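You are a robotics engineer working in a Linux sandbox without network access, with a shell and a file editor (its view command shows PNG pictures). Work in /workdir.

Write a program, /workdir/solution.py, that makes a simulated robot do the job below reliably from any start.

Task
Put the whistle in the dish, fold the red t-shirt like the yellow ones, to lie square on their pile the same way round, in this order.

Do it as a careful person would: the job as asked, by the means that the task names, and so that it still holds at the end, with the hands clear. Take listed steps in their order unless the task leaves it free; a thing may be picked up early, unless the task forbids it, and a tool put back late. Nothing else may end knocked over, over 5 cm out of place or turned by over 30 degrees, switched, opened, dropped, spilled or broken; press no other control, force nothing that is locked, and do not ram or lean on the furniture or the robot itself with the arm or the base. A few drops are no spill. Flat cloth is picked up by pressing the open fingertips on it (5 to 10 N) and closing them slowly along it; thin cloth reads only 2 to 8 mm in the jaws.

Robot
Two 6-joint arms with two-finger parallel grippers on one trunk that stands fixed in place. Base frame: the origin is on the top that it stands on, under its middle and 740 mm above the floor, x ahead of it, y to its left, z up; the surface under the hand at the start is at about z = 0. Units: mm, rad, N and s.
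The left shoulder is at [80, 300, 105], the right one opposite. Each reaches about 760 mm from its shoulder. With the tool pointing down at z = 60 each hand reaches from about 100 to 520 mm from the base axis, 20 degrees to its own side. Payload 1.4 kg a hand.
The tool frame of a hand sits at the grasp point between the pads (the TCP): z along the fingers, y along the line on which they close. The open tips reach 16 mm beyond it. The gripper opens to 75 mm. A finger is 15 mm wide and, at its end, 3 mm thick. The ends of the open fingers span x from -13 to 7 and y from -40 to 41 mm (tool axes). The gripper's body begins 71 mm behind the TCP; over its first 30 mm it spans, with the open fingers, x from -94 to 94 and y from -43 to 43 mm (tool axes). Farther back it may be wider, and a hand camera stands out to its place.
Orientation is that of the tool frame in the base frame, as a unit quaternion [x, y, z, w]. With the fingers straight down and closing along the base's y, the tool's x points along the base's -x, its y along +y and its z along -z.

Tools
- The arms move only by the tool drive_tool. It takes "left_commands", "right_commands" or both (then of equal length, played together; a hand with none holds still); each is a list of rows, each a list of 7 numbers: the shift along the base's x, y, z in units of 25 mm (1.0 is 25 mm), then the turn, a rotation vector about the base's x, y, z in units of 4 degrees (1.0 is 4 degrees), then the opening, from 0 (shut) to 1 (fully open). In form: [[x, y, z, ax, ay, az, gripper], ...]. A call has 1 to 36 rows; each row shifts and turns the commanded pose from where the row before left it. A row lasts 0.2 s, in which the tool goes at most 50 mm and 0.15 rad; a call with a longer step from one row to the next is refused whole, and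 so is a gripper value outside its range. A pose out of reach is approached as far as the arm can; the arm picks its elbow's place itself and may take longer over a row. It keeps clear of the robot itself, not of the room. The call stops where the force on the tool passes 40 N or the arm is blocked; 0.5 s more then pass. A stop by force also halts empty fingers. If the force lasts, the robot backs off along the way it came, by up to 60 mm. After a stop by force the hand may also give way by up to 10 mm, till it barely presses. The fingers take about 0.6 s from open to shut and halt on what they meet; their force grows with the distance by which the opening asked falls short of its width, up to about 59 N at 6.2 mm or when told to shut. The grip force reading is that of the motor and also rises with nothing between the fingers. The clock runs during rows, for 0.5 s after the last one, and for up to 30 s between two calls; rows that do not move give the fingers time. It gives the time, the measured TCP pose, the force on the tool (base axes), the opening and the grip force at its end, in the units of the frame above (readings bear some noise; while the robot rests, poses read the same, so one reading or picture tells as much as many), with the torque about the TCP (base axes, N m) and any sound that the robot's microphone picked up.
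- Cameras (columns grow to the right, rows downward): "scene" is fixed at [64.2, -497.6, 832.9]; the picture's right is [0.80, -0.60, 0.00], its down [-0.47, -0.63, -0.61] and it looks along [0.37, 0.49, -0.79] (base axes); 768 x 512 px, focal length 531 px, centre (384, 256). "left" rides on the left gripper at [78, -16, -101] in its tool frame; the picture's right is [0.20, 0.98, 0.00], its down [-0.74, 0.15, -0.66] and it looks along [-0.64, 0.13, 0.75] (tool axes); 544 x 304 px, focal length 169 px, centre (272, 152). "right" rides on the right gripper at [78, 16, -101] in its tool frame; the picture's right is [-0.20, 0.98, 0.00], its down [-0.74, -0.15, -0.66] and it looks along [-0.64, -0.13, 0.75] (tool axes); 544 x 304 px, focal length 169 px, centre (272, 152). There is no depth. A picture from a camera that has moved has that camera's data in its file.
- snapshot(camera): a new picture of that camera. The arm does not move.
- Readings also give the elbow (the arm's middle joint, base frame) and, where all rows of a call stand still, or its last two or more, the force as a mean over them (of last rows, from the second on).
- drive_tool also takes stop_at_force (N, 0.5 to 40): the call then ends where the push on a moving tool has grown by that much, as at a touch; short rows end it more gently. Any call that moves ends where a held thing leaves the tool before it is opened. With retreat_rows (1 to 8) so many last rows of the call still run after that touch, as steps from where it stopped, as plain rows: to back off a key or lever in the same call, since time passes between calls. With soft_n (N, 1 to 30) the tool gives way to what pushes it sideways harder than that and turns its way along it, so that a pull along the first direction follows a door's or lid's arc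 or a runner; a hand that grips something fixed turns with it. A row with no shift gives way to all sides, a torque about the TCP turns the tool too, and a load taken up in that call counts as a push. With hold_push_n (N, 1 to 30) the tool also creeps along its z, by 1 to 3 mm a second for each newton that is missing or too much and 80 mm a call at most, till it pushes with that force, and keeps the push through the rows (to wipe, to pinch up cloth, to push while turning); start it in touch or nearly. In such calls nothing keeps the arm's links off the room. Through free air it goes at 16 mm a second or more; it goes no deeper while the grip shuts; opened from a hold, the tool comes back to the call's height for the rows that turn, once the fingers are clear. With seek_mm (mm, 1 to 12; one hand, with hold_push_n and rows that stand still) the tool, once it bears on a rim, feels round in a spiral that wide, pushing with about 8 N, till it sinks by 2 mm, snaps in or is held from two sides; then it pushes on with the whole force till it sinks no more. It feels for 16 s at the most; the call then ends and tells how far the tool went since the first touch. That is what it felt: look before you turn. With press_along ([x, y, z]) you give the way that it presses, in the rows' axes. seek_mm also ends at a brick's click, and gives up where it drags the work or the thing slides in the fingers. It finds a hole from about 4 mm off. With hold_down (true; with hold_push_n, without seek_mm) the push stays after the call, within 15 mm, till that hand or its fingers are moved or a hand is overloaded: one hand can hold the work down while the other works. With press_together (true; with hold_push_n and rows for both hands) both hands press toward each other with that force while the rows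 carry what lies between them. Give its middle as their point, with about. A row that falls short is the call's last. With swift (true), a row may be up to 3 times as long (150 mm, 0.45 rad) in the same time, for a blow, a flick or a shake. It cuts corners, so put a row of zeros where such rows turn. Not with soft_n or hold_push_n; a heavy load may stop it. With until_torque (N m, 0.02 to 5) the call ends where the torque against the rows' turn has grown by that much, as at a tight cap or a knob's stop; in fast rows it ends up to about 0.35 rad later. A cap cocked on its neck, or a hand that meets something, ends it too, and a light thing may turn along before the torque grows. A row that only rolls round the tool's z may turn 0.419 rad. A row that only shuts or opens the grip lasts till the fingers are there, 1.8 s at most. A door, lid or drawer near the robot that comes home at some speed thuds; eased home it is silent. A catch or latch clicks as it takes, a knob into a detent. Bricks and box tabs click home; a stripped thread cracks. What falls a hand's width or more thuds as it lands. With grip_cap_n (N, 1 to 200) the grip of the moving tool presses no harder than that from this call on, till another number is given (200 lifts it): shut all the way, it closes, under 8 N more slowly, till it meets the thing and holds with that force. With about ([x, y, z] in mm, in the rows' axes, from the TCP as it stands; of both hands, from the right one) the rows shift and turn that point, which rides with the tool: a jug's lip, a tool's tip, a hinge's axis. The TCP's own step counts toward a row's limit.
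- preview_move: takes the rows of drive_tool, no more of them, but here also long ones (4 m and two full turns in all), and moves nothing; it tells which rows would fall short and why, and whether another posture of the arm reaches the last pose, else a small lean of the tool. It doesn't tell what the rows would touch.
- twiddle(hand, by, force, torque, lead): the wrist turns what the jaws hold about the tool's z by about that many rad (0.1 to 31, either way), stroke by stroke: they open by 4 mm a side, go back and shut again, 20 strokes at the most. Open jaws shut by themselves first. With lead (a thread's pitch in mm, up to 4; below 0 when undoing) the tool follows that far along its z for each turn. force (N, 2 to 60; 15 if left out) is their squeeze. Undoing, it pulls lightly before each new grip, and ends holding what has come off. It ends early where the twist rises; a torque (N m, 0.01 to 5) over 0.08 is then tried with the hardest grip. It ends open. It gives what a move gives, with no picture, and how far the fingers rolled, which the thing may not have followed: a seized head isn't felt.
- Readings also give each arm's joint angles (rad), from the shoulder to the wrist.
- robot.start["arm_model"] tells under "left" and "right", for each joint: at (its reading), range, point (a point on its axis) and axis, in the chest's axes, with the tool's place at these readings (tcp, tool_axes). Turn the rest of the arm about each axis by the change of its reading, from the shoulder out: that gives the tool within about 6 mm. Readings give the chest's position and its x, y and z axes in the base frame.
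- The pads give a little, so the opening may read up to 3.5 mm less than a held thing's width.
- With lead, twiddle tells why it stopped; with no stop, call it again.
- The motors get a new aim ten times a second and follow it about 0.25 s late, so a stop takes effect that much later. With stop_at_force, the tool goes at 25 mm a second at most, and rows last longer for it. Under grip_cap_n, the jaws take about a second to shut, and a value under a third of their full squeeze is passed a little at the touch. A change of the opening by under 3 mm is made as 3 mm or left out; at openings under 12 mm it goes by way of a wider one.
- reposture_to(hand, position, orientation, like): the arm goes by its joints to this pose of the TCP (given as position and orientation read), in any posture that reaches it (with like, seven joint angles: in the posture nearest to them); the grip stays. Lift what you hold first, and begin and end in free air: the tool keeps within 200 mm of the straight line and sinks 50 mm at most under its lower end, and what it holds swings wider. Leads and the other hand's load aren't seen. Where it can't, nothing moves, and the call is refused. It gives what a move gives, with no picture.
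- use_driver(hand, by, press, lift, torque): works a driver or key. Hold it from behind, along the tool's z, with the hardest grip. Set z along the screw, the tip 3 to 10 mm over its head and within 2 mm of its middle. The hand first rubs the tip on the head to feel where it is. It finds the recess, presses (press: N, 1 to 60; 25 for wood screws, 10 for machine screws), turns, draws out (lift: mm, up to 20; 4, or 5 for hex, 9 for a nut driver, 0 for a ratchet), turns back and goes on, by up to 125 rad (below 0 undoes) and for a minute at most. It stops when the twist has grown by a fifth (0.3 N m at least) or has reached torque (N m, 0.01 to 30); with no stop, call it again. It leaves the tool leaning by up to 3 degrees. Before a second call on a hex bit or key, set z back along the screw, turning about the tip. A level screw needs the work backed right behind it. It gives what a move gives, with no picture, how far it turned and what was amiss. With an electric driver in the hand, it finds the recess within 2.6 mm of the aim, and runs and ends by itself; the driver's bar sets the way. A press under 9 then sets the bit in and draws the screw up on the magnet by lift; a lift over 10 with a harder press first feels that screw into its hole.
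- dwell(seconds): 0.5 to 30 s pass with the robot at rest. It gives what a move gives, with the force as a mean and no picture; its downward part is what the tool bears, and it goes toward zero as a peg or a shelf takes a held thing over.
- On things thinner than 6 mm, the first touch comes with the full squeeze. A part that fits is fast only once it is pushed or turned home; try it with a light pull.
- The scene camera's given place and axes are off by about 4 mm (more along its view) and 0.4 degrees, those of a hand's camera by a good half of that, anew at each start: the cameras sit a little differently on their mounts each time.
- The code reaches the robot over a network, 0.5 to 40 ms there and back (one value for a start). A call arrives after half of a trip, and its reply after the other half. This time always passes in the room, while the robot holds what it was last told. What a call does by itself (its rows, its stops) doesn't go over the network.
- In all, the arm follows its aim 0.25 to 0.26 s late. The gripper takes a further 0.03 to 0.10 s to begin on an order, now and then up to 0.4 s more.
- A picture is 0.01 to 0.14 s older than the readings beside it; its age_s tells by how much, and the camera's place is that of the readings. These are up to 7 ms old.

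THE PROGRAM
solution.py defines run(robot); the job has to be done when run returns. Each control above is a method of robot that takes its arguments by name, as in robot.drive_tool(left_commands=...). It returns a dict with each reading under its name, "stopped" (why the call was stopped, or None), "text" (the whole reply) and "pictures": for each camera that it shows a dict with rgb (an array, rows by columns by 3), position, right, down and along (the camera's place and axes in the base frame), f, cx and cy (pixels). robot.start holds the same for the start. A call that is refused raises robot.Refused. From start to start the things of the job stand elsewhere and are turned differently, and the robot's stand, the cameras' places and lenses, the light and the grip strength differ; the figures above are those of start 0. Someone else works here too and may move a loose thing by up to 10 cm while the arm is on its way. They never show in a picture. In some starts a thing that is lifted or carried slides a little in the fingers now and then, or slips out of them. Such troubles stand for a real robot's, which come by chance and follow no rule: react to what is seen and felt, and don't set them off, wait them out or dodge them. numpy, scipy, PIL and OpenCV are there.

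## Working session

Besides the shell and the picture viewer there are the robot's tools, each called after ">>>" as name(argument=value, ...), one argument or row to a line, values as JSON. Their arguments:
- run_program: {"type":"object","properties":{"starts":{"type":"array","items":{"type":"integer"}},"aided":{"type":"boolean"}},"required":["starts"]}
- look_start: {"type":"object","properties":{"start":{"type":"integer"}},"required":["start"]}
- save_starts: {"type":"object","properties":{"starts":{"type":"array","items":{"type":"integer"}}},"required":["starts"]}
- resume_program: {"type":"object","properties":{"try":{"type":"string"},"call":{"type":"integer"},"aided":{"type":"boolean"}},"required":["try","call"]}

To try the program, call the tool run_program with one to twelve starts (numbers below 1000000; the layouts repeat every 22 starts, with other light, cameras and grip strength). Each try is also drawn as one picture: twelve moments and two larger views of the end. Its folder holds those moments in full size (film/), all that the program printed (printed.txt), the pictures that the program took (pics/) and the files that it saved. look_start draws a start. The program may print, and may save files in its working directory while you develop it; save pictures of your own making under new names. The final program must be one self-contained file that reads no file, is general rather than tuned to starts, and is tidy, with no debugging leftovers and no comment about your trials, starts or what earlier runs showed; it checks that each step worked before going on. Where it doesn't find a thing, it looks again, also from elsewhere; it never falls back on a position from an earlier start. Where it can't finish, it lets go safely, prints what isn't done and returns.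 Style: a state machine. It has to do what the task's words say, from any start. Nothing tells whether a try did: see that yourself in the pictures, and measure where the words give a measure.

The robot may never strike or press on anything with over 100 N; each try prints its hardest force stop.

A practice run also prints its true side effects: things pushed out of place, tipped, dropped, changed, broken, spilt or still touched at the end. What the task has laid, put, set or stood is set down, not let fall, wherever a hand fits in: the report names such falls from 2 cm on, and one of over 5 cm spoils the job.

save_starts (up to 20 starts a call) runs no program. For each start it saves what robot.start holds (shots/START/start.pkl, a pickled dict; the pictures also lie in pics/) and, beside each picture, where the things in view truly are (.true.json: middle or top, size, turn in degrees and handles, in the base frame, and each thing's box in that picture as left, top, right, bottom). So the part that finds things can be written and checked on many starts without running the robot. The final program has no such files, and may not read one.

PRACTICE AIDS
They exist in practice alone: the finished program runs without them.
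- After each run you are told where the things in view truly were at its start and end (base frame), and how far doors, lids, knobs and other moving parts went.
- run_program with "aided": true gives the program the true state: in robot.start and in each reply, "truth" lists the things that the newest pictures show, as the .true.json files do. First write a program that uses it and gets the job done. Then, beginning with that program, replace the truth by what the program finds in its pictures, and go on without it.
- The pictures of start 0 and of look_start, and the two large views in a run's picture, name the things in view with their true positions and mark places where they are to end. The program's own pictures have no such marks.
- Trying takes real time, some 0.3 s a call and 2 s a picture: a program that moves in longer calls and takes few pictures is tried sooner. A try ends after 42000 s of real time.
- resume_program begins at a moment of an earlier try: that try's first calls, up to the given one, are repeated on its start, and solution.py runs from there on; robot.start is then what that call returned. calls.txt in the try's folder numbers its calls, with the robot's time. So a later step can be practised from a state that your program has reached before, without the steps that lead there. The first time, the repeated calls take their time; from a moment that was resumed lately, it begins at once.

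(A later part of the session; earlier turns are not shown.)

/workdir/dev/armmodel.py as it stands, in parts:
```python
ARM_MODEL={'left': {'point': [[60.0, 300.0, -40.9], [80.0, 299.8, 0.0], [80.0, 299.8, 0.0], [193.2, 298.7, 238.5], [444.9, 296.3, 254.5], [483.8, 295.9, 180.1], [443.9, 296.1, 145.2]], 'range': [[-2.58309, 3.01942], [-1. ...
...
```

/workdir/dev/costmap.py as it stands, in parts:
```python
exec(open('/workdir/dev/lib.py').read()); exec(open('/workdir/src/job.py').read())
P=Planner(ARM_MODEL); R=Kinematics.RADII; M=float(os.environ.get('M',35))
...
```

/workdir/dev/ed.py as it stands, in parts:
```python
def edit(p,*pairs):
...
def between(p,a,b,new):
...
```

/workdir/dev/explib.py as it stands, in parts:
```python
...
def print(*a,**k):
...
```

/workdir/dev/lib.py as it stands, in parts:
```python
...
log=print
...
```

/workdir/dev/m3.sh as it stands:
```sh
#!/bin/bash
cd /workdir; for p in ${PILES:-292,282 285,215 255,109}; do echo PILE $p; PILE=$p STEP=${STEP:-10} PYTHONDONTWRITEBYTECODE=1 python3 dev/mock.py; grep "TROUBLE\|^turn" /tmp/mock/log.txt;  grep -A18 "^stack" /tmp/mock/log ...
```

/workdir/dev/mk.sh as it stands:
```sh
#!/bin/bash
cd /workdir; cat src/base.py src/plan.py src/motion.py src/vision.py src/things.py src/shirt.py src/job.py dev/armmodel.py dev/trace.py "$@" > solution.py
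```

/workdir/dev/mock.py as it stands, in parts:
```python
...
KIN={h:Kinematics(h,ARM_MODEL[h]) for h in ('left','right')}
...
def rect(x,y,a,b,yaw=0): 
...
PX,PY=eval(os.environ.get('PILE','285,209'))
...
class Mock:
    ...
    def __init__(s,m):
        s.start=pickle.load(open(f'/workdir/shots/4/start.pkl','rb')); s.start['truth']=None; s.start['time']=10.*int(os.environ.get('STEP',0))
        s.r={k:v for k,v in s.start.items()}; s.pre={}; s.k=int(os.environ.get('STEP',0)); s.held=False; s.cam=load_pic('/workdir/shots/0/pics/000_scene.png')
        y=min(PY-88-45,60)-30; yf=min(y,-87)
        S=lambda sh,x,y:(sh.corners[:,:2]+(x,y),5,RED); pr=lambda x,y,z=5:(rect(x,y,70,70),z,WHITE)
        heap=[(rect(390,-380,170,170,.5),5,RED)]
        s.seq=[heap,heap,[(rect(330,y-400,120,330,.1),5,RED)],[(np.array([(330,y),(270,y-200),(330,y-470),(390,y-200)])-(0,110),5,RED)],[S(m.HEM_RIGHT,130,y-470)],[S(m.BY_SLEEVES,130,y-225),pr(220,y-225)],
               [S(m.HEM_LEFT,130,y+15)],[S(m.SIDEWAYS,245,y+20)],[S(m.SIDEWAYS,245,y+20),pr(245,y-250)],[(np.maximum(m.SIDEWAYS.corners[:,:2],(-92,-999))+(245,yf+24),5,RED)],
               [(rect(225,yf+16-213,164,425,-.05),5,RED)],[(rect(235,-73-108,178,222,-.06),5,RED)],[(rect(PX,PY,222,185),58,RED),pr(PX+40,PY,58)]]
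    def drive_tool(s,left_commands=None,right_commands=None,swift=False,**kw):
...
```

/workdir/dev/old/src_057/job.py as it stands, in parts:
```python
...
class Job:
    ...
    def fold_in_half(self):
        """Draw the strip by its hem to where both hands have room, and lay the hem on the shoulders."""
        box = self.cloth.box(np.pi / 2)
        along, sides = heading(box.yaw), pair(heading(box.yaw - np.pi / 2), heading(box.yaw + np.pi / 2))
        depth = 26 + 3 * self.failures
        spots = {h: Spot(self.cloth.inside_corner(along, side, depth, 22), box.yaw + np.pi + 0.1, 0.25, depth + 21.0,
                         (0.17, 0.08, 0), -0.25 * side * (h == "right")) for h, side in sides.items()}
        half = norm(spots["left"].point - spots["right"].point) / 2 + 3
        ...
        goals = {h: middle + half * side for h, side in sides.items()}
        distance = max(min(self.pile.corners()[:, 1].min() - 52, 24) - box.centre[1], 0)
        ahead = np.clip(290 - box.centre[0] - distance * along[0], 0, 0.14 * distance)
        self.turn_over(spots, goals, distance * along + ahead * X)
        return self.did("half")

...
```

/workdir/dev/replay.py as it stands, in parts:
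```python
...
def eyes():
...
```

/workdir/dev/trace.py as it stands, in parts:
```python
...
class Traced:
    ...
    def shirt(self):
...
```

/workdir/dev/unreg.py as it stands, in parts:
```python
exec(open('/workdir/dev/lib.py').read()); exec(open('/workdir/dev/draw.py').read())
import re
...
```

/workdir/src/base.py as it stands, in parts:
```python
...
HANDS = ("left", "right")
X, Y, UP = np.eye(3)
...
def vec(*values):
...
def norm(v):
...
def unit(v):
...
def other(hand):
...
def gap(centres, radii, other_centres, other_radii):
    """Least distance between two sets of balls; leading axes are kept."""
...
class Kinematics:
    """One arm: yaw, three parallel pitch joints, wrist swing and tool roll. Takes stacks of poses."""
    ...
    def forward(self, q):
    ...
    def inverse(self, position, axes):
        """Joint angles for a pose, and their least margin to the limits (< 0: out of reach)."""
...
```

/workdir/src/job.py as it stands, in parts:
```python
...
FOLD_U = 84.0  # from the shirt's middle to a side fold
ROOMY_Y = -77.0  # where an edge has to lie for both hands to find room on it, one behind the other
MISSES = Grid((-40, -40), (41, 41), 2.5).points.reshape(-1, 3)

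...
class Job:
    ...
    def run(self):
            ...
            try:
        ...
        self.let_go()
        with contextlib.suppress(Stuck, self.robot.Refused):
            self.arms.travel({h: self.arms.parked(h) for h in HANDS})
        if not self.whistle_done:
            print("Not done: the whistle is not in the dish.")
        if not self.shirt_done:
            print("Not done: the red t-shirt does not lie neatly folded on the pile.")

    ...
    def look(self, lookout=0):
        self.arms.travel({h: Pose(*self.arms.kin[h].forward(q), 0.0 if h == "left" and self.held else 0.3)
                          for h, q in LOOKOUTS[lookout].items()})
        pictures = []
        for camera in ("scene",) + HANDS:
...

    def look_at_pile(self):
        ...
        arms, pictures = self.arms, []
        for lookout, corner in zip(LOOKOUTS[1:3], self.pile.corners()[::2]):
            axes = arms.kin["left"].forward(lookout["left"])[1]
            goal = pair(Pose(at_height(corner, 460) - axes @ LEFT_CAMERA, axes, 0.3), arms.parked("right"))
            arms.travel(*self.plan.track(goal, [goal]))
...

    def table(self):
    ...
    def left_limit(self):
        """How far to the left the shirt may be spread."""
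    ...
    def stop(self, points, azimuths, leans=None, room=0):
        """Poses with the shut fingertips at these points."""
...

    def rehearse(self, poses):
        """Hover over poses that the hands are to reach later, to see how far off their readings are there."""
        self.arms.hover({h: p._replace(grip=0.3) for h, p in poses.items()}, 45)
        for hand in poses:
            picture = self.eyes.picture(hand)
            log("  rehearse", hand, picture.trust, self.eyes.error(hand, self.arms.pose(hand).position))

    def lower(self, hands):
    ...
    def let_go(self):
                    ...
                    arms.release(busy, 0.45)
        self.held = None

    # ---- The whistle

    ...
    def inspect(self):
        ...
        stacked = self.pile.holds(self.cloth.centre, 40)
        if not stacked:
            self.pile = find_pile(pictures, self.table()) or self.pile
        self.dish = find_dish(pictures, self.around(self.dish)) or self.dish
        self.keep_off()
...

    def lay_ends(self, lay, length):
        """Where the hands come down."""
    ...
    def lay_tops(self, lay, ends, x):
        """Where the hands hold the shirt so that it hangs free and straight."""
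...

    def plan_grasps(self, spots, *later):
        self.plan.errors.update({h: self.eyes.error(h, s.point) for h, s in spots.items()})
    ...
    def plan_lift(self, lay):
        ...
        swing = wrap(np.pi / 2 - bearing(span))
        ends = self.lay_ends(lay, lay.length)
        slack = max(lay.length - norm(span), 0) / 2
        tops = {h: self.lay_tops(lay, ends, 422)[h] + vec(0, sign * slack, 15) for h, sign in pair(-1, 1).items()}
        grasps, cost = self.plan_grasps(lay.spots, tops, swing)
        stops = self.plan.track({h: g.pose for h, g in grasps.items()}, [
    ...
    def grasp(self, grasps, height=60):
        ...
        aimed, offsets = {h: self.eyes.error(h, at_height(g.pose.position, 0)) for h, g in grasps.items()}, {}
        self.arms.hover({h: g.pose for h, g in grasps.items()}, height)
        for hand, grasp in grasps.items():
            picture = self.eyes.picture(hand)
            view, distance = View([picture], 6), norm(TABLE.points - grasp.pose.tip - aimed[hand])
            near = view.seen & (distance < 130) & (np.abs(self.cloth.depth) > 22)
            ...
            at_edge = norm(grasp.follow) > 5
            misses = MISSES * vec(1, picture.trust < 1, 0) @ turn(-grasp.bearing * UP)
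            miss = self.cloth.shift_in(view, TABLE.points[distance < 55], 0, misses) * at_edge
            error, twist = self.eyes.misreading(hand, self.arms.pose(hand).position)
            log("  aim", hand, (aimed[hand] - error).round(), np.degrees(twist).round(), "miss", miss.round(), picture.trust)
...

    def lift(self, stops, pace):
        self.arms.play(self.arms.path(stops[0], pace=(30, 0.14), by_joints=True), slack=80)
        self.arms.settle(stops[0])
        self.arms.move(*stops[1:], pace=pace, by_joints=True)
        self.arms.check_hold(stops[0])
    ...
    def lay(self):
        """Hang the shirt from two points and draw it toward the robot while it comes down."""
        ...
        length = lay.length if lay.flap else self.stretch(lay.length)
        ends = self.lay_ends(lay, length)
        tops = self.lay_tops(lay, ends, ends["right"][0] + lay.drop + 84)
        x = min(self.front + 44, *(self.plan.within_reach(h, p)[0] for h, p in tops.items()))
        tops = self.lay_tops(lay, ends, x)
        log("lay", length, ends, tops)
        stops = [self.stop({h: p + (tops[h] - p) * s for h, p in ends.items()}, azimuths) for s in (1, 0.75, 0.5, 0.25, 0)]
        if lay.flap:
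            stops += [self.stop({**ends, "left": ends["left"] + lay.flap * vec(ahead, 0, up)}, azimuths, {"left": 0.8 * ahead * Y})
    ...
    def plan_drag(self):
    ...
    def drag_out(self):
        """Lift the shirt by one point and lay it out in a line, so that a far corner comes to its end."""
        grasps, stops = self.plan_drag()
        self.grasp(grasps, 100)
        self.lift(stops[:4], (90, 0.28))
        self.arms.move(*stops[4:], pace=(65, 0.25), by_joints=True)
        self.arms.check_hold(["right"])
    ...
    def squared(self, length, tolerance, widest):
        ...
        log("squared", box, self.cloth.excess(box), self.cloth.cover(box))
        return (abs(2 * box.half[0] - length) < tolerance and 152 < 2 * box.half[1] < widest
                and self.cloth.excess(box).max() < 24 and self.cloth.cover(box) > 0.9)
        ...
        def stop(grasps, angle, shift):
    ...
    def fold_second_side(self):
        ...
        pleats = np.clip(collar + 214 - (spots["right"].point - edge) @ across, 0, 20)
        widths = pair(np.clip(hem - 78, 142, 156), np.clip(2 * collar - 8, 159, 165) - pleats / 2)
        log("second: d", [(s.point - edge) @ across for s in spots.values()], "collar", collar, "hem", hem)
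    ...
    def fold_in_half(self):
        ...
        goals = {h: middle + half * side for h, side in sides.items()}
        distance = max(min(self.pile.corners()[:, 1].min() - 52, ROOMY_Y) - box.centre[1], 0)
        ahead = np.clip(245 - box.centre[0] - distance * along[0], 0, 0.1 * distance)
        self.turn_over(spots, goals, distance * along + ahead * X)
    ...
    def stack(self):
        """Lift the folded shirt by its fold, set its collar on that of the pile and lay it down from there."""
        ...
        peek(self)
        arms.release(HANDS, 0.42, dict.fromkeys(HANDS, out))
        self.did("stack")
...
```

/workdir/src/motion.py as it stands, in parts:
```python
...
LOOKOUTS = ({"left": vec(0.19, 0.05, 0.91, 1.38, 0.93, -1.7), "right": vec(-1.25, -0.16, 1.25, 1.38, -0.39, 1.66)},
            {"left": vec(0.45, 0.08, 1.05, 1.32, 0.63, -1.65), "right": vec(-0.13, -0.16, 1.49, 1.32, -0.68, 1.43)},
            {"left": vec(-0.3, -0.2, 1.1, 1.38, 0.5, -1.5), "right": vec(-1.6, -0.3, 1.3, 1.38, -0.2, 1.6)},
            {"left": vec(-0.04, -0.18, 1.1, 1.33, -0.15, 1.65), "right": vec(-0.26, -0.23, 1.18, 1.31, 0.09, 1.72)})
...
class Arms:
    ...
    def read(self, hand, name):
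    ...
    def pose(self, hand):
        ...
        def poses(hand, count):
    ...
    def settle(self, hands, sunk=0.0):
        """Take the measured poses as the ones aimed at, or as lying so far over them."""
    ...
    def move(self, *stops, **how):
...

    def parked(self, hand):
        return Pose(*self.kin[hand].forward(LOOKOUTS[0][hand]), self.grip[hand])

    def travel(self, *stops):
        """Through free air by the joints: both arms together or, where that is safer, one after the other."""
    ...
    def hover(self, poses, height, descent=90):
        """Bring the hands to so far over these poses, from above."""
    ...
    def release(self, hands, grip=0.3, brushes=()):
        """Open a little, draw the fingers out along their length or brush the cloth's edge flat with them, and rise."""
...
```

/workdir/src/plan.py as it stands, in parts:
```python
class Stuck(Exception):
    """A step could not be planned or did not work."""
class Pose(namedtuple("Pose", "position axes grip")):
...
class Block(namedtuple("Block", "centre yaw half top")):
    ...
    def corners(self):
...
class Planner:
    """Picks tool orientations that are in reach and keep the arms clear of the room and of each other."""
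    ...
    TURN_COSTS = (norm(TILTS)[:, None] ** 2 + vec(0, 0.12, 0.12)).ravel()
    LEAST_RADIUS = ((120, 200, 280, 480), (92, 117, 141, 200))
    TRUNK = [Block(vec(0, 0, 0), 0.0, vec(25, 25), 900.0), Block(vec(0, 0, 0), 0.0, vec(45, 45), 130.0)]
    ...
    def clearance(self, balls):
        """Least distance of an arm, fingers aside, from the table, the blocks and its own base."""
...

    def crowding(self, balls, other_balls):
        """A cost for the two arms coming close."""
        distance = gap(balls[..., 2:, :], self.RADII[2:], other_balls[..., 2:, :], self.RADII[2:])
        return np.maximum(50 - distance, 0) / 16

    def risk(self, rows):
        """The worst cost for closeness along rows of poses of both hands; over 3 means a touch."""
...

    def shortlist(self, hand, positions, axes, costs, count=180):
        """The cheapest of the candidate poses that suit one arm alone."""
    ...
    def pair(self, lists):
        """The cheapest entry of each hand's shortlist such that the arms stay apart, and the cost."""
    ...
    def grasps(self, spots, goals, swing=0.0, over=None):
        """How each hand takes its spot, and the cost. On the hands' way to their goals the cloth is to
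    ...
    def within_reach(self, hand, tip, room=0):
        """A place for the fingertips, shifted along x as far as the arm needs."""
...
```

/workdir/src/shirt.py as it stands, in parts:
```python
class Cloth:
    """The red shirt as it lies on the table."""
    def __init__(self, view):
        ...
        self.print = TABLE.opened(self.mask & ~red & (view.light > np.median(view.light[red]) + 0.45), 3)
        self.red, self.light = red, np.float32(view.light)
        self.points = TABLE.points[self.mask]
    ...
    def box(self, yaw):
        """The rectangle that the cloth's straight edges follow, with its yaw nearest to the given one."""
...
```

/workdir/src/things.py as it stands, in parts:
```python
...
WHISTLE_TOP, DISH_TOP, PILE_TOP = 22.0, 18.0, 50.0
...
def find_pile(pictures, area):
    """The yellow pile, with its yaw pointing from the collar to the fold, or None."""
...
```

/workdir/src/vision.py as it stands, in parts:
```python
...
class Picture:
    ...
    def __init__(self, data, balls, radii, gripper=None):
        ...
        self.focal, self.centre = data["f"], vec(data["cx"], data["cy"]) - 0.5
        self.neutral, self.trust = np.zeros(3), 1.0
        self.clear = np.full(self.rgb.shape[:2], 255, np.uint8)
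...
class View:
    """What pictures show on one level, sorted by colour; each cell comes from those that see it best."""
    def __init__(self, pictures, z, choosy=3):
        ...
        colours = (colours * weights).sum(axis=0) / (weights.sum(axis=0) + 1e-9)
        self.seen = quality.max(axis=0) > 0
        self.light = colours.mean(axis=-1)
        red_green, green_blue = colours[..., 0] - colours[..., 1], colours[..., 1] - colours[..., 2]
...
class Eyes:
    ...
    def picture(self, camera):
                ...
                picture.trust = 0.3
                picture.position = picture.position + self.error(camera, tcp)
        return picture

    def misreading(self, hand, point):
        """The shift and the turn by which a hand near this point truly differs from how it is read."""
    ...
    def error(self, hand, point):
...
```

View /workdir/dev/m0.png

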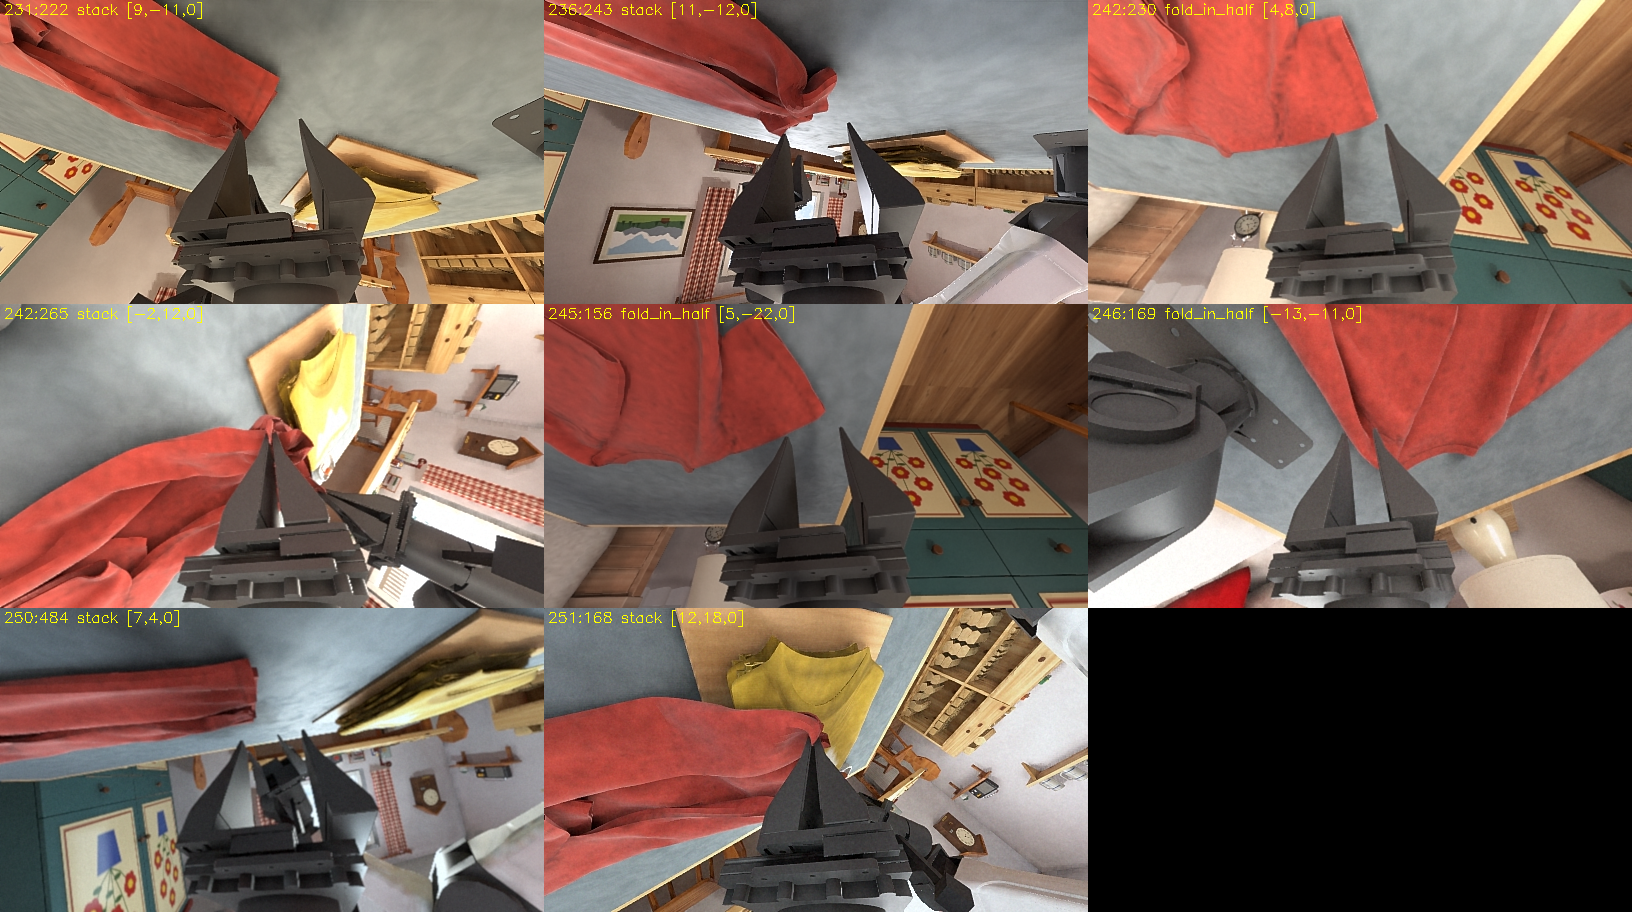

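```bash
cd /workdir && grep -n "^\[270\]" -B32 runs/059_start247/log.txt | cut -c1-230; tail -25 runs/059_start247/calls.txt | cut -c1-200; ls runs/059_start247 | grep -v "state_\|look_"
```

```text
405-  rehearse right 0.30 [-10.22,-5.52,-0]
406-[261] w3452 t367.1 | l [385, 202, 468] F[0, 0, 2] w22.8 g0 
407-[262] w3455 t369.6 | r [213, -90, 74] F[0, 2, 0] w64.4 g0 
408-[263] w3456 t371.4 | l [331, -125, 88] F[1, -2, 1] w64.3 g0 
409-[264] snap 111 left 
410-  aim left [4,1,1] [2,0,-4] miss [0,0,0] 1
411-[265] snap 112 right 
412-  aim right [-1,0,1] [2,2,-0] miss [24,-6,0] 0.30
413-[266] w3484 t373.8 | l [349, -131, 41] F[0, -4, 0] w64.3 g0 | r [242, -82, 31] F[-2, 2, 3] w64.3 g0 
414-[267] w3597 t377.3 | l [347, -149, 29] F[-1, 2, 4] w7.1 g22 | r [246, -112, 24] F[0, 3, 5] w7.6 g9 
415-route [[332,-153,0],[214,-126,0]] 180 <282,254 0d 222x185> [358,264,73]
416-stack 4.22 4.18
417-      l [346,-123,11] z[0.30,-0.20,-0.90] y[-0.10,1,-0.20] r [250,-101,14] z[0.60,-0.30,-0.70] y[0.10,0.90,-0.30]
418-      l [345,-158,56] z[0.30,-0.50,-0.80] y[0.10,0.90,-0.40] r [218,-128,52] z[0.60,-0.20,-0.70] y[0.20,1,-0.10]
419-      l [339,-176,125] z[0.20,-0.70,-0.70] y[0.20,0.70,-0.70] r [214,-143,118] z[0.60,-0,-0.80] y[0.20,1,0.10]
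420-      l [328,-207,193] z[0.10,-0.90,-0.50] y[0.20,0.50,-0.80] r [207,-170,184] z[0.60,0.30,-0.70] y[0.10,0.90,0.40]
421-      l [310,-261,275] z[0.10,-1,-0.30] y[0.20,0.30,-0.90] r [192,-219,264] z[0.80,0.30,-0.60] y[0,0.90,0.50]
422-      l [302,-133,277] z[0.30,-0.80,-0.50] y[-0,0.60,-0.80] r [179,-150,267] z[0.50,0.50,-0.70] y[-0.30,0.90,0.40]
423-      l [281,-5,280] z[0.40,-0.70,-0.60] y[0.10,0.70,-0.80] r [179,-78,269] z[0.40,0.70,-0.70] y[-0.70,0.70,0.30]
424-      l [252,116,282] z[0.60,-0.60,-0.60] y[-0.30,0.60,-0.80] r [190,1,272] z[0.20,0.70,-0.70] y[-0.90,0.40,0.20]
425-      l [213,222,284] z[0.80,-0.30,-0.60] y[-0.40,0.50,-0.70] r [208,94,274] z[0,0.80,-0.60] y[-1,0.10,0]
426-      l [205,321,287] z[0.70,0.20,-0.60] y[-0.60,0.50,-0.60] r [198,194,276] z[0,0.90,-0.50] y[-1,0,0.10]
427-      l [188,321,233] z[0.60,0.20,-0.80] y[-0.80,0.40,-0.50] r [183,193,222] z[-0.20,0.80,-0.60] y[-1,-0.10,0.30]
428-      l [216,324,216] z[0.60,0.20,-0.80] y[-0.80,0.10,-0.50] r [212,196,206] z[-0.40,0.80,-0.50] y[-0.90,-0.20,0.40]
429-      l [247,327,193] z[0.50,0.20,-0.80] y[-0.90,0.20,-0.50] r [242,199,184] z[-0.30,0.80,-0.60] y[-0.80,0.10,0.60]
430-      l [278,330,166] z[0.40,0.20,-0.90] y[-0.90,0.20,-0.40] r [272,201,159] z[-0.40,0.80,-0.40] y[-0.70,-0,0.70]
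431-      l [310,333,137] z[0.30,0.20,-0.90] y[-0.90,0.20,-0.30] r [302,203,132] z[-0.40,0.80,-0.50] y[-0.80,-0,0.60]
432-      l [341,335,106] z[0.20,0.20,-0.90] y[-1,0.20,-0.20] r [333,205,103] z[-0.50,0.80,-0.30] y[-0.70,-0.20,0.70]
433-      l [372,337,73] z[0.20,0.20,-0.90] y[-1,0.30,-0.20] r [363,207,73] z[-0.40,0.90,-0.30] y[-0.80,-0.20,0.50]
434-[268] w3665 t379.3 | l [321, -167, 63] F[-3, -10, 3] w7.0 g22 | r [212, -105, 70] F[5, 10, -1] w4.1 g58 
435-[269] w3723 t381.2 | l [342, -211, 188] F[1, 1, -1] w0.0 g45 | r [221, -84, 195] F[0, 1, 0] w3.9 g58 stopped in row 5 (left hand): the held thing left the tool; the commanded pose is now the measured one stopped in row 5 (left
436-TROUBLE stopped in row 5 (left hand): the held thing left the tool; the commanded pose is now the measured one @lift>move>play
437:[270] w3749 t382.4 | r [237, -78, 141] F[-6, 0, 10] w3.9 g58  right hand out of reach, approached as far as the arm can: row 3 (row 3: the arm would meet the other arm; short by 5.0 mm and 0.017 rad)
256 360.5 s drive_tool
257 360.5 s snapshot
258 365.0 s drive_tool
259 365.0 s snapshot
260 365.2 s snapshot
261 367.1 s drive_tool
262 369.6 s drive_tool
263 371.4 s drive_tool
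264 371.4 s snapshot
265 371.6 s snapshot
266 373.8 s drive_tool
267 377.3 s drive_tool
268 379.3 s drive_tool
269 381.2 s drive_tool
270 382.4 s drive_tool
271 384.2 s drive_tool
272 385.1 s drive_tool
273 385.9 s drive_tool
274 386.6 s drive_tool
275 387.4 s drive_tool
276 388.1 s drive_tool
277 388.9 s drive_tool
278 389.6 s drive_tool
279 390.4 s drive_tool
280 391.1 s drive_tool
calls.txt
film
film.png
log.txt
over_01.pkl
over_02.pkl
over_03.pkl
peek_069.pkl
peek_080.pkl
peek_083.pkl
pics
printed.txt
solution.py
```

```bash
cd /workdir && for d in runs/05[79]*; do echo -n "${d: -3} "; grep "^stack\|^ON PILE\|^TROUBLE\|^turn" $d/log.txt | awk '/^turn/{printf "t(%s %s) ",$(NF-1),$NF} /^stack/{printf "S(%s %s) ",$2,$3} /^ON/{printf "=%s | ",$9} /^TROU/{printf "! "}'; echo; done
```

```text
230 t(1.40 0) t(0.93 0.44) S(1.57 0) =1.06 | t(1.35 0) t(1.01 0.39) S(0.80 0.32) =0.87 | 
231 t(0.68 0) t(2.02 0.26) ! ! ! t(0.54 0) t(2.91 1.55) S(1.38 0.05) =1.15 | 
232 t(0.51 0.00) t(2.20 0.28) S(0.72 0.40) =1.13 | t(0.60 0) t(2.60 0.22) S(1.48 0) =1.00 | 
233 t(0.46 0) t(1.06 0.85) S(0.67 0.06) =0.93 | 
234 t(0.32 0) ! t(2.09 0.07) S(0.73 0.50) =1.09 | 
235 t(1.37 0) t(2.11 0.16) S(3.04 0.66) =1.15 | t(0.57 0) t(2.05 0.32) S(2.33 0.10) ! 
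236 ! t(0.58 0) t(2.15 1.54) ! t(1.99 0.10) S(0.44 0) =1.20 | 
237 t(0.42 0) t(2.95 3.19) ! t(2.68 0.10) S(1.96 0.05) =0.98 | 
238 t(0.27 0) ! ! t(1.85 0.44) S(1.66 0.83) =1.29 | t(0.32 0) t(1.78 1.06) S(1.80 0.66) =1.09 | 
239 ! t(0.46 0) t(2.82 0.24) ! S(1.82 0.12) =1.00 | 
240 t(0.49 0) t(2.26 0.63) ! S(1.84 0.38) =1.03 | 
241 t(0.70 0) t(1.91 0.27) S(1.42 0.54) =0.96 | 
242 ! t(0.23 0) t(1.96 0.37) S(0.45 0) =0.98 | 
243 t(0.44 0) t(1.77 0.59) S(0.31 0) =1.51 | 
244 t(0.81 0.01) t(0.53 0) t(1.64 0.37) S(0.52 0) =1.67 | 
245 ! t(1.21 0.08) t(1.47 0.73) S(2.34 0.12) =1.67 | ! 
246 t(1.08 0) t(2.53 0.06) ! S(3.44 4.15) ! ! t(1.09 0) t(2.70 0.57) S(2.79 2.88) =0.83 | 
247 ! t(1.00 0) t(2.19 0.16) ! ! S(4.22 4.18) ! ! ! ! ! ! ! ! ! 
248 t(0.94 0) ! t(1.08 0) t(2.41 0) S(1.94 0.01) =1.14 | 
249 t(0.66 0) t(0.53 0) 
250 ! t(0.56 0) t(1.21 0.70) ! S(1.19 0) =1.76 | ! ! ! ! t(0.56 0) t(2.18 1.48) S(1.38 0) 
251 t(1.41 0) t(2.09 0.50) S(0.50 0.05) =1.31 | 
252 t(1.66 0) t(1.16 0.24) S(0.53 0.07) =0.73 | t(1.66 0) t(1.22 0.30) 
253 t(0.94 0) t(1.16 0.28) S(1.06 0.50) =1.19 | t(0.88 0) 
```

```bash
cd /workdir && PYTHONPATH=dev python3 - <<'E'
from ed import *
J='src/job.py'
edit(J,("ROOMY_Y = -77.0  # where an edge has to lie for both hands to find room on it, one behind the other\n",""),
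("""        if not stacked:
            self.pile = find_pile(pictures, self.table()) or self.pile
""","""        if stacked:
            self.cloth = Cloth(View(pictures, PILE_TOP + 15))
        else:
            self.pile = find_pile(pictures, self.table()) or self.pile
"""),
("""        ends = self.lay_ends(lay, lay.length)
        slack = max(lay.length - norm(span), 0) / 2
        tops = {h: self.lay_tops(lay, ends, 422)[h] + vec(0, sign * slack, 15) for h, sign in pair(-1, 1).items()}
""","""        slack = max(lay.length - norm(span), 0) / 2
        tops = {h: self.lay_tops(lay, lay.length, 422)[h] + vec(0, sign * slack, 15) for h, sign in pair(-1, 1).items()}
"""),
("""        ends = self.lay_ends(lay, length)
        tops = self.lay_tops(lay, ends, ends["right"][0] + lay.drop + 84)
        x = min(self.front + 44, *(self.plan.within_reach(h, p)[0] for h, p in tops.items()))
        tops = self.lay_tops(lay, ends, x)
        log("lay", length, ends, tops)
        stops = [self.stop({h: p + (tops[h] - p) * s for h, p in ends.items()}, azimuths) for s in (1, 0.75, 0.5, 0.25, 0)]
""","""        tops, ends = self.lay_line(lay, length)
        log("lay", length, ends, tops)
        bends = pair(0.8 if lay.flap else 1, 1)
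        stops = [self.stop({h: p + (tops[h] - p) * vec(s ** bends[h], s, s) for h, p in ends.items()}, azimuths)
                 for s in (1, 0.75, 0.5, 0.25, 0)]
"""),
("""        self.arms.hover({h: g.pose for h, g in grasps.items()}, height)
        for hand, grasp in grasps.items():
            picture = self.eyes.picture(hand)
            view, distance = View([picture], 6), norm(""","""        for hand, picture in self.hover_and_look({h: g.pose for h, g in grasps.items()}, height).items():
            grasp = grasps[hand]
            view, distance = View([picture], self.cloth.level), norm("""),
("vec(1, picture.trust < 1, 0) @","((1, 0, 0) if picture.trust == 1 else 0.35) @"),
("self.eyes.misreading(hand, self.arms.pose(hand).position)","picture.misreading"),
("""    def rehearse(self, poses):
        \"\"\"Hover over poses that the hands are to reach later, to see how far off their readings are there.\"\"\"
        self.arms.hover({h: p._replace(grip=0.3) for h, p in poses.items()}, 45)
        for hand in poses:
            picture = self.eyes.picture(hand)
            log("  rehearse", hand, picture.trust, self.eyes.error(hand, self.arms.pose(hand).position))
""","""    def hover_and_look(self, poses, height):
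        \"\"\"A picture from each hand over its pose; from higher up where too little of the table shows.\"\"\"
        self.arms.hover(poses, height)
        pictures = {h: self.eyes.picture(h) for h in poses}
        if lost := [h for h, picture in pictures.items() if picture.trust < 1]:
            self.arms.hover(poses, height + 70, 0)
            pictures.update({h: self.eyes.picture(h) for h in lost})
            log("  higher", lost, [p.trust for p in pictures.values()])
            self.arms.hover(poses, height, 0)
        return pictures

    def rehearse(self, poses):
        \"\"\"Hover over poses that the hands are to reach later, to see how far off their readings are there.\"\"\"
        self.hover_and_look({h: p._replace(grip=0.3) for h, p in poses.items()}, 45)
        log("  rehearse", [self.eyes.error(h, p.position) for h, p in poses.items()])
"""),
("""    def lift(self, stops, pace):
""","""    def lift(self, stops, pace):
        if self.plan.risk([{**self.arms.aim, **stop} for stop in stops]) > 3.5:
            raise Stuck("the arms have no room")
"""),
("and 152 < 2 * box.half[1]","and 150 < 2 * box.half[1]"),
("pair(np.clip(hem - 78, 142, 156), np.clip(2 * collar - 8, 159, 165) - pleats / 2)","pair(np.clip(hem - 76, 146, 158), np.clip(2 * collar - 6, 161, 167) - pleats / 2)"),
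("- 52, ROOMY_Y)","- 52, 24)"),
("np.clip(245 - box.centre[0] - distance * along[0], 0, 0.1 * distance)","np.clip(290 - box.centre[0] - distance * along[0], 0, 0.14 * distance)"),
("arms.release(HANDS, 0.42, dict.fromkeys(HANDS, out))","arms.release(HANDS, 0.42, pair(out, out + 0.45 * UP))"),
("""        grasps, stops = self.plan_drag()
""","""        grasps, stops = self.plan_drag()
        if self.cloth.level > PILE_TOP:
            self.arms.travel(pair(self.arms.parked("left", 1), self.arms.parked("right")))
"""),
("""        self.held = None

    # ---- The whistle""","""        with contextlib.suppress(Stuck, self.robot.Refused):
            arms.part()
        self.held = None

    # ---- The whistle"""),
("""        self.arms.travel({h: Pose(*self.arms.kin[h].forward(q), 0.0 if h == "left" and self.held else 0.3)
                          for h, q in LOOKOUTS[lookout].items()})
""","""        self.arms.travel({h: self.arms.parked(h, lookout)._replace(grip=0.0 if h == "left" and self.held else 0.3) for h in HANDS})
"""),
("""        for lookout, corner in zip(LOOKOUTS[1:3], self.pile.corners()[::2]):
            axes = arms.kin["left"].forward(lookout["left"])[1]
""","""        for lookout, corner in zip((1, 2), self.pile.corners()[::2]):
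            axes = arms.parked("left", lookout).axes
"""))
between(J,"    def lay_ends(","    def plan_grasps(",'''    def lay_tops(self, lay, length, x):
        """Where the hands hold the shirt so that it hangs free and straight."""
        y = self.left_limit() - 30
        return pair(vec(x, y, lay.drop + 52 + 0.44 * lay.flap), vec(x, y - length, lay.drop + 52))

    def lay_line(self, lay, length):
        """Where the hands begin to draw the hanging shirt in, and where they come down.
        The first fold is laid as far ahead as can be, which leaves both hands room for the next ones."""
        tops = self.lay_tops(lay, length, self.front + 44)
        far = min(self.plan.within_reach(h, p)[0] for h, p in tops.items())
        near = 60 + np.sqrt(max(120 ** 2 - (tops["right"][1] + 300) ** 2, (88 if lay.flap else 68) ** 2))
        if lay.flap:
            near = max(near, min(far - lay.drop - 80, 200))
        ends = pair(vec(near - 0.25 * lay.flap, tops["left"][1], 14 + 0.3 * lay.flap), vec(near, tops["right"][1], 14))
        return self.lay_tops(lay, length, min(far, near + lay.drop + 84)), ends

''')
edit('src/vision.py',("        self.seen = quality.max(axis=0) > 0\n","        self.level, self.seen = z, quality.max(axis=0) > 0\n"),
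("self.neutral, self.trust = np.zeros(3), 1.0","self.neutral, self.trust, self.misreading = np.zeros(3), 1.0, np.zeros((2, 3))"),
("""                picture.position = picture.position + self.error(camera, tcp)
""","""                picture.position = picture.position + self.error(camera, tcp)
            picture.misreading = self.misreading(camera, tcp)
"""))
edit('src/shirt.py',("self.red, self.light = red, np.float32(view.light)","self.level, self.red, self.light = view.level, red, np.float32(view.light)"))
edit('src/motion.py',("""    def parked(self, hand):
        return Pose(*self.kin[hand].forward(LOOKOUTS[0][hand]), self.grip[hand])
""","""    def parked(self, hand, lookout=0):
        return Pose(*self.kin[hand].forward(LOOKOUTS[lookout][hand]), self.grip[hand])

    def part(self):
        \"\"\"Take arms that have come close away from each other.\"\"\"
        self.settle(HANDS)
        self.move(*({h: Pose(*self.kin[h].forward(q), self.grip[h]) for h, q in joints.items()}
                    for joints in self.plan.parting({h: self.joints(h) for h in HANDS})), by_joints=True)
"""))
edit('src/plan.py',("""    LEAST_RADIUS =""","""    NUDGES = 0.06 * (np.indices((3,) * 6).reshape(6, -1).T - 1)
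    LEAST_RADIUS ="""),
("""    def crowding(self, balls, other_balls):""","""    def crowding(self, balls, other_balls, room=50):"""),("np.maximum(50 - distance, 0)","np.maximum(room - distance, 0)"),
("""    def shortlist(""","""    def parting(self, joints):
        \"\"\"Small steps of both arms' joints that lead up and apart, until there is plenty of room.\"\"\"
        for _ in range(8):
            if not self.crowding(*(self.balls(h, q) for h, q in joints.items()), 120):
                return
            for hand, kin in self.kin.items():
                tried = np.clip(joints[hand] + self.NUDGES, kin.low + 0.03, kin.high - 0.03)
                balls = self.balls(hand, tried)
                costs = (self.crowding(balls, self.balls(other(hand), joints[other(hand)]), 150) + norm(self.NUDGES)
                         + np.maximum(25 - self.clearance(balls), 0) / 5 + np.maximum(120 - balls[:, -1, 2], 0) / 20)
                joints[hand] = tried[costs.argmin()]
            yield dict(joints)

    def shortlist("""))
edit('dev/mock.py',("yf=min(y,-87)","yf=y; xs=np.interp(y,(-45,30),(0,50))"),("+(245,yf+24)","+(245+xs,yf+24)"),("rect(225,yf+16-213","rect(225+xs,yf+16-213"),("rect(235,-73-108,","rect(255+xs*.7,min(PY-94-52,24)-104,"))
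E
cat > /tmp/t.py <<'E'
exec(open('/workdir/dev/lib.py').read()); exec(open('/workdir/src/job.py').read())
P=Planner(ARM_MODEL); R=Kinematics.RADII
def ax(z,y): z=unit(z); y=unit(y-z*(np.array(y)@z)); return np.stack([np.cross(y,z),y,z],1)
for L,Rr in (((vec(356,-200,155),ax((.1,-.9,-.5),vec(.2,.5,-.8))),(vec(234,-71,144),ax((.6,.3,-.7),vec(.1,.9,.4)))),((vec(387,-143,163),ax((.1,-.8,-.6),vec(.3,.5,-.7))),(vec(234,-71,144),ax((.3,.3,-.9),vec(.1,.9,.4))))):
    J={'left':KIN['left'].inverse(*L)[0],'right':KIN['right'].inverse(*Rr)[0]}
    def rep(J):
        B=[KIN[h].balls(J[h]) for h in HANDS]; s=np.linspace(0,1,20)[:,None]
        T=[KIN[h].balls(J[h]+(LOOKOUTS[0][h]-J[h])*s) for h in HANDS]
        print([b[-1].round() for b in B],round(gap(B[0],R,B[1],R)),[round(P.clearance(b)) for b in B],'travel gap',round(gap(T[0],R,T[1],R).min()))
    rep(J)
    for j in P.parting(J): rep(j)
    print()
E
python3 /tmp/t.py; dev/mk.sh; for p in 292,282 285,185 255,109; do echo $p; PILE=$p PYTHONDONTWRITEBYTECODE=1 python3 dev/mock.py; grep "TROUBLE\|^turn\|^stack\|^lay\|higher\|ON PILE" /tmp/mock/log.txt | cut -c1-200; done
```

```text
[array([ 359., -200.,  156.]), array([236., -72., 146.])] -9 [151, 61] travel gap -9
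[array([ 413., -193.,  150.]), array([222., -43., 194.])] 60 [146, 49] travel gap 21
[array([ 459., -173.,  120.]), array([194., -39., 224.])] 126 [119, 40] travel gap 71

[array([ 390., -143.,  164.]), array([237., -72., 145.])] -7 [171, 89] travel gap -7
[array([ 409., -125.,  121.]), array([211., -59., 178.])] 60 [128, 68] travel gap 57
[array([ 462., -111.,  111.]), array([183., -51., 211.])] 140 [121, 51] travel gap 113

292,282
Not done: the red t-shirt does not lie neatly folded on the pile.
lay 480 {left:[128,30,14] right:[128,-450,14]} {left:[542,30,382] right:[542,-450,382]}
lay 479 {left:[128,30,14] right:[128,-449,14]} {left:[567,30,407] right:[567,-449,407]}
lay 480 {left:[128,30,14] right:[128,-450,14]} {left:[507,30,347] right:[507,-450,347]}
lay 390 {left:[164,30,14] right:[164,-360,14]} {left:[593,30,397] right:[593,-360,397]}
lay 385 {left:[167,30,14] right:[167,-355,14]} {left:[601,30,402] right:[601,-355,402]}
lay 358 {left:[166,30,54] right:[199,-328,14]} {left:[619,30,450] right:[619,-328,392]}
turn [[421,32,0],[511,-244,0]] {left:[303,29,15] right:[231,-253,15]} [0,0,0] 0.57 0
  higher [right] [1,1]
turn [[344,17,0],[223,22,0]] {left:[334,-339,20] right:[207,-333,20]} [15.38,191,0] 1.38 0.22
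stack 0.48 0.18
ON PILE <292,282 -0d 221x186> <292,281 0d 222x185> 2.08 {edges:0.17 size:0.31 outline:0.12 turn:0.02 squareness:-0.04 creases:0.00 print:0.07 collar:2.08}
285,185
MOCK step 10 call 176: arms 17 (row 7/7) pile 22 self 183
MOCK step 10 call 177: arms 16 (row 11/12) pile 22 self 208
MOCK step 10 call 178: arms 16 (row 0/4) pile 35 self 147
Not done: the red t-shirt does not lie neatly folded on the pile.
lay 480 {left:[128,8.75,14] right:[128,-471,14]} {left:[542,8.75,382] right:[542,-471,382]}
lay 477 {left:[128,8.75,14] right:[128,-468,14]} {left:[567,8.75,407] right:[567,-468,407]}
lay 480 {left:[128,8.75,14] right:[128,-471,14]} {left:[507,8.75,347] right:[507,-471,347]}
lay 390 {left:[148,8.75,14] right:[148,-381,14]} {left:[577,8.75,397] right:[577,-381,397]}
lay 385 {left:[153,8.75,14] right:[153,-376,14]} {left:[587,8.75,402] right:[587,-376,402]}
lay 358 {left:[155,8.75,54] right:[188,-350,14]} {left:[608,8.75,450] right:[608,-350,392]}
turn [[416,22,0],[506,-252,0]] {left:[298,18.62,15] right:[226,-261,15]} [0,0,0] 0.57 0
turn [[339,9,0],[218,14,0]] {left:[329,-347,20] right:[201,-341,20]} [20,198,0] 3.04 0.30
  higher [right] [1,0.30]
stack 2.81 0.16
ON PILE <285,185 -0d 221x186> <285,184 0d 222x185> 2.08 {edges:0.17 size:0.33 outline:-0.03 turn:0.00 squareness:-0.10 creases:0.00 print:0.07 collar:2.08}
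255,109
MOCK step 10 call 182: arms -4 (row 4/7) pile 22 self 158
MOCK step 10 call 183: arms -3 (row 0/12) pile 22 self 169
MOCK step 10 call 184: arms -1 (row 0/9) pile 28 self 142
MOCK step 11 call 202: arms 2 (row 4/7) pile 18 self 136
MOCK step 11 call 203: arms 1 (row 11/12) pile 18 self 165
MOCK step 11 call 204: arms 1 (row 1/9) pile 17 self 133
Not done: the red t-shirt does not lie neatly folded on the pile.
lay 478 {left:[128,-69,14] right:[128,-547,14]} {left:[542,-69,382] right:[542,-547,382]}
lay 479 {left:[128,-69,14] right:[128,-548,14]} {left:[567,-69,407] right:[567,-548,407]}
lay 480 {left:[128,-69,14] right:[128,-549,14]} {left:[507,-69,347] right:[507,-549,347]}
lay 390 {left:[128,-69,14] right:[128,-459,14]} {left:[557,-69,397] right:[557,-459,397]}
lay 385 {left:[128,-69,14] right:[128,-454,14]} {left:[562,-69,402] right:[562,-454,402]}
lay 357 {left:[115,-69,54] right:[148,-426,14]} {left:[559,-69,450] right:[559,-426,392]}
  higher [left] [1,1]
turn [[371,-52,0],[461,-327,0]] {left:[253,-56,15] right:[181,-336,15]} [0,0,0] 0.29 0.01
  higher [right] [1,0.30]
turn [[294,-68,0],[175,-61,-0]] {left:[284,-423,20] right:[159,-417,20]} [39,205,0] 4.00 3.54
TROUBLE the arms have no room @turn_over>lift
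stack 4.34 5.25
TROUBLE the arms have no room @lift
```

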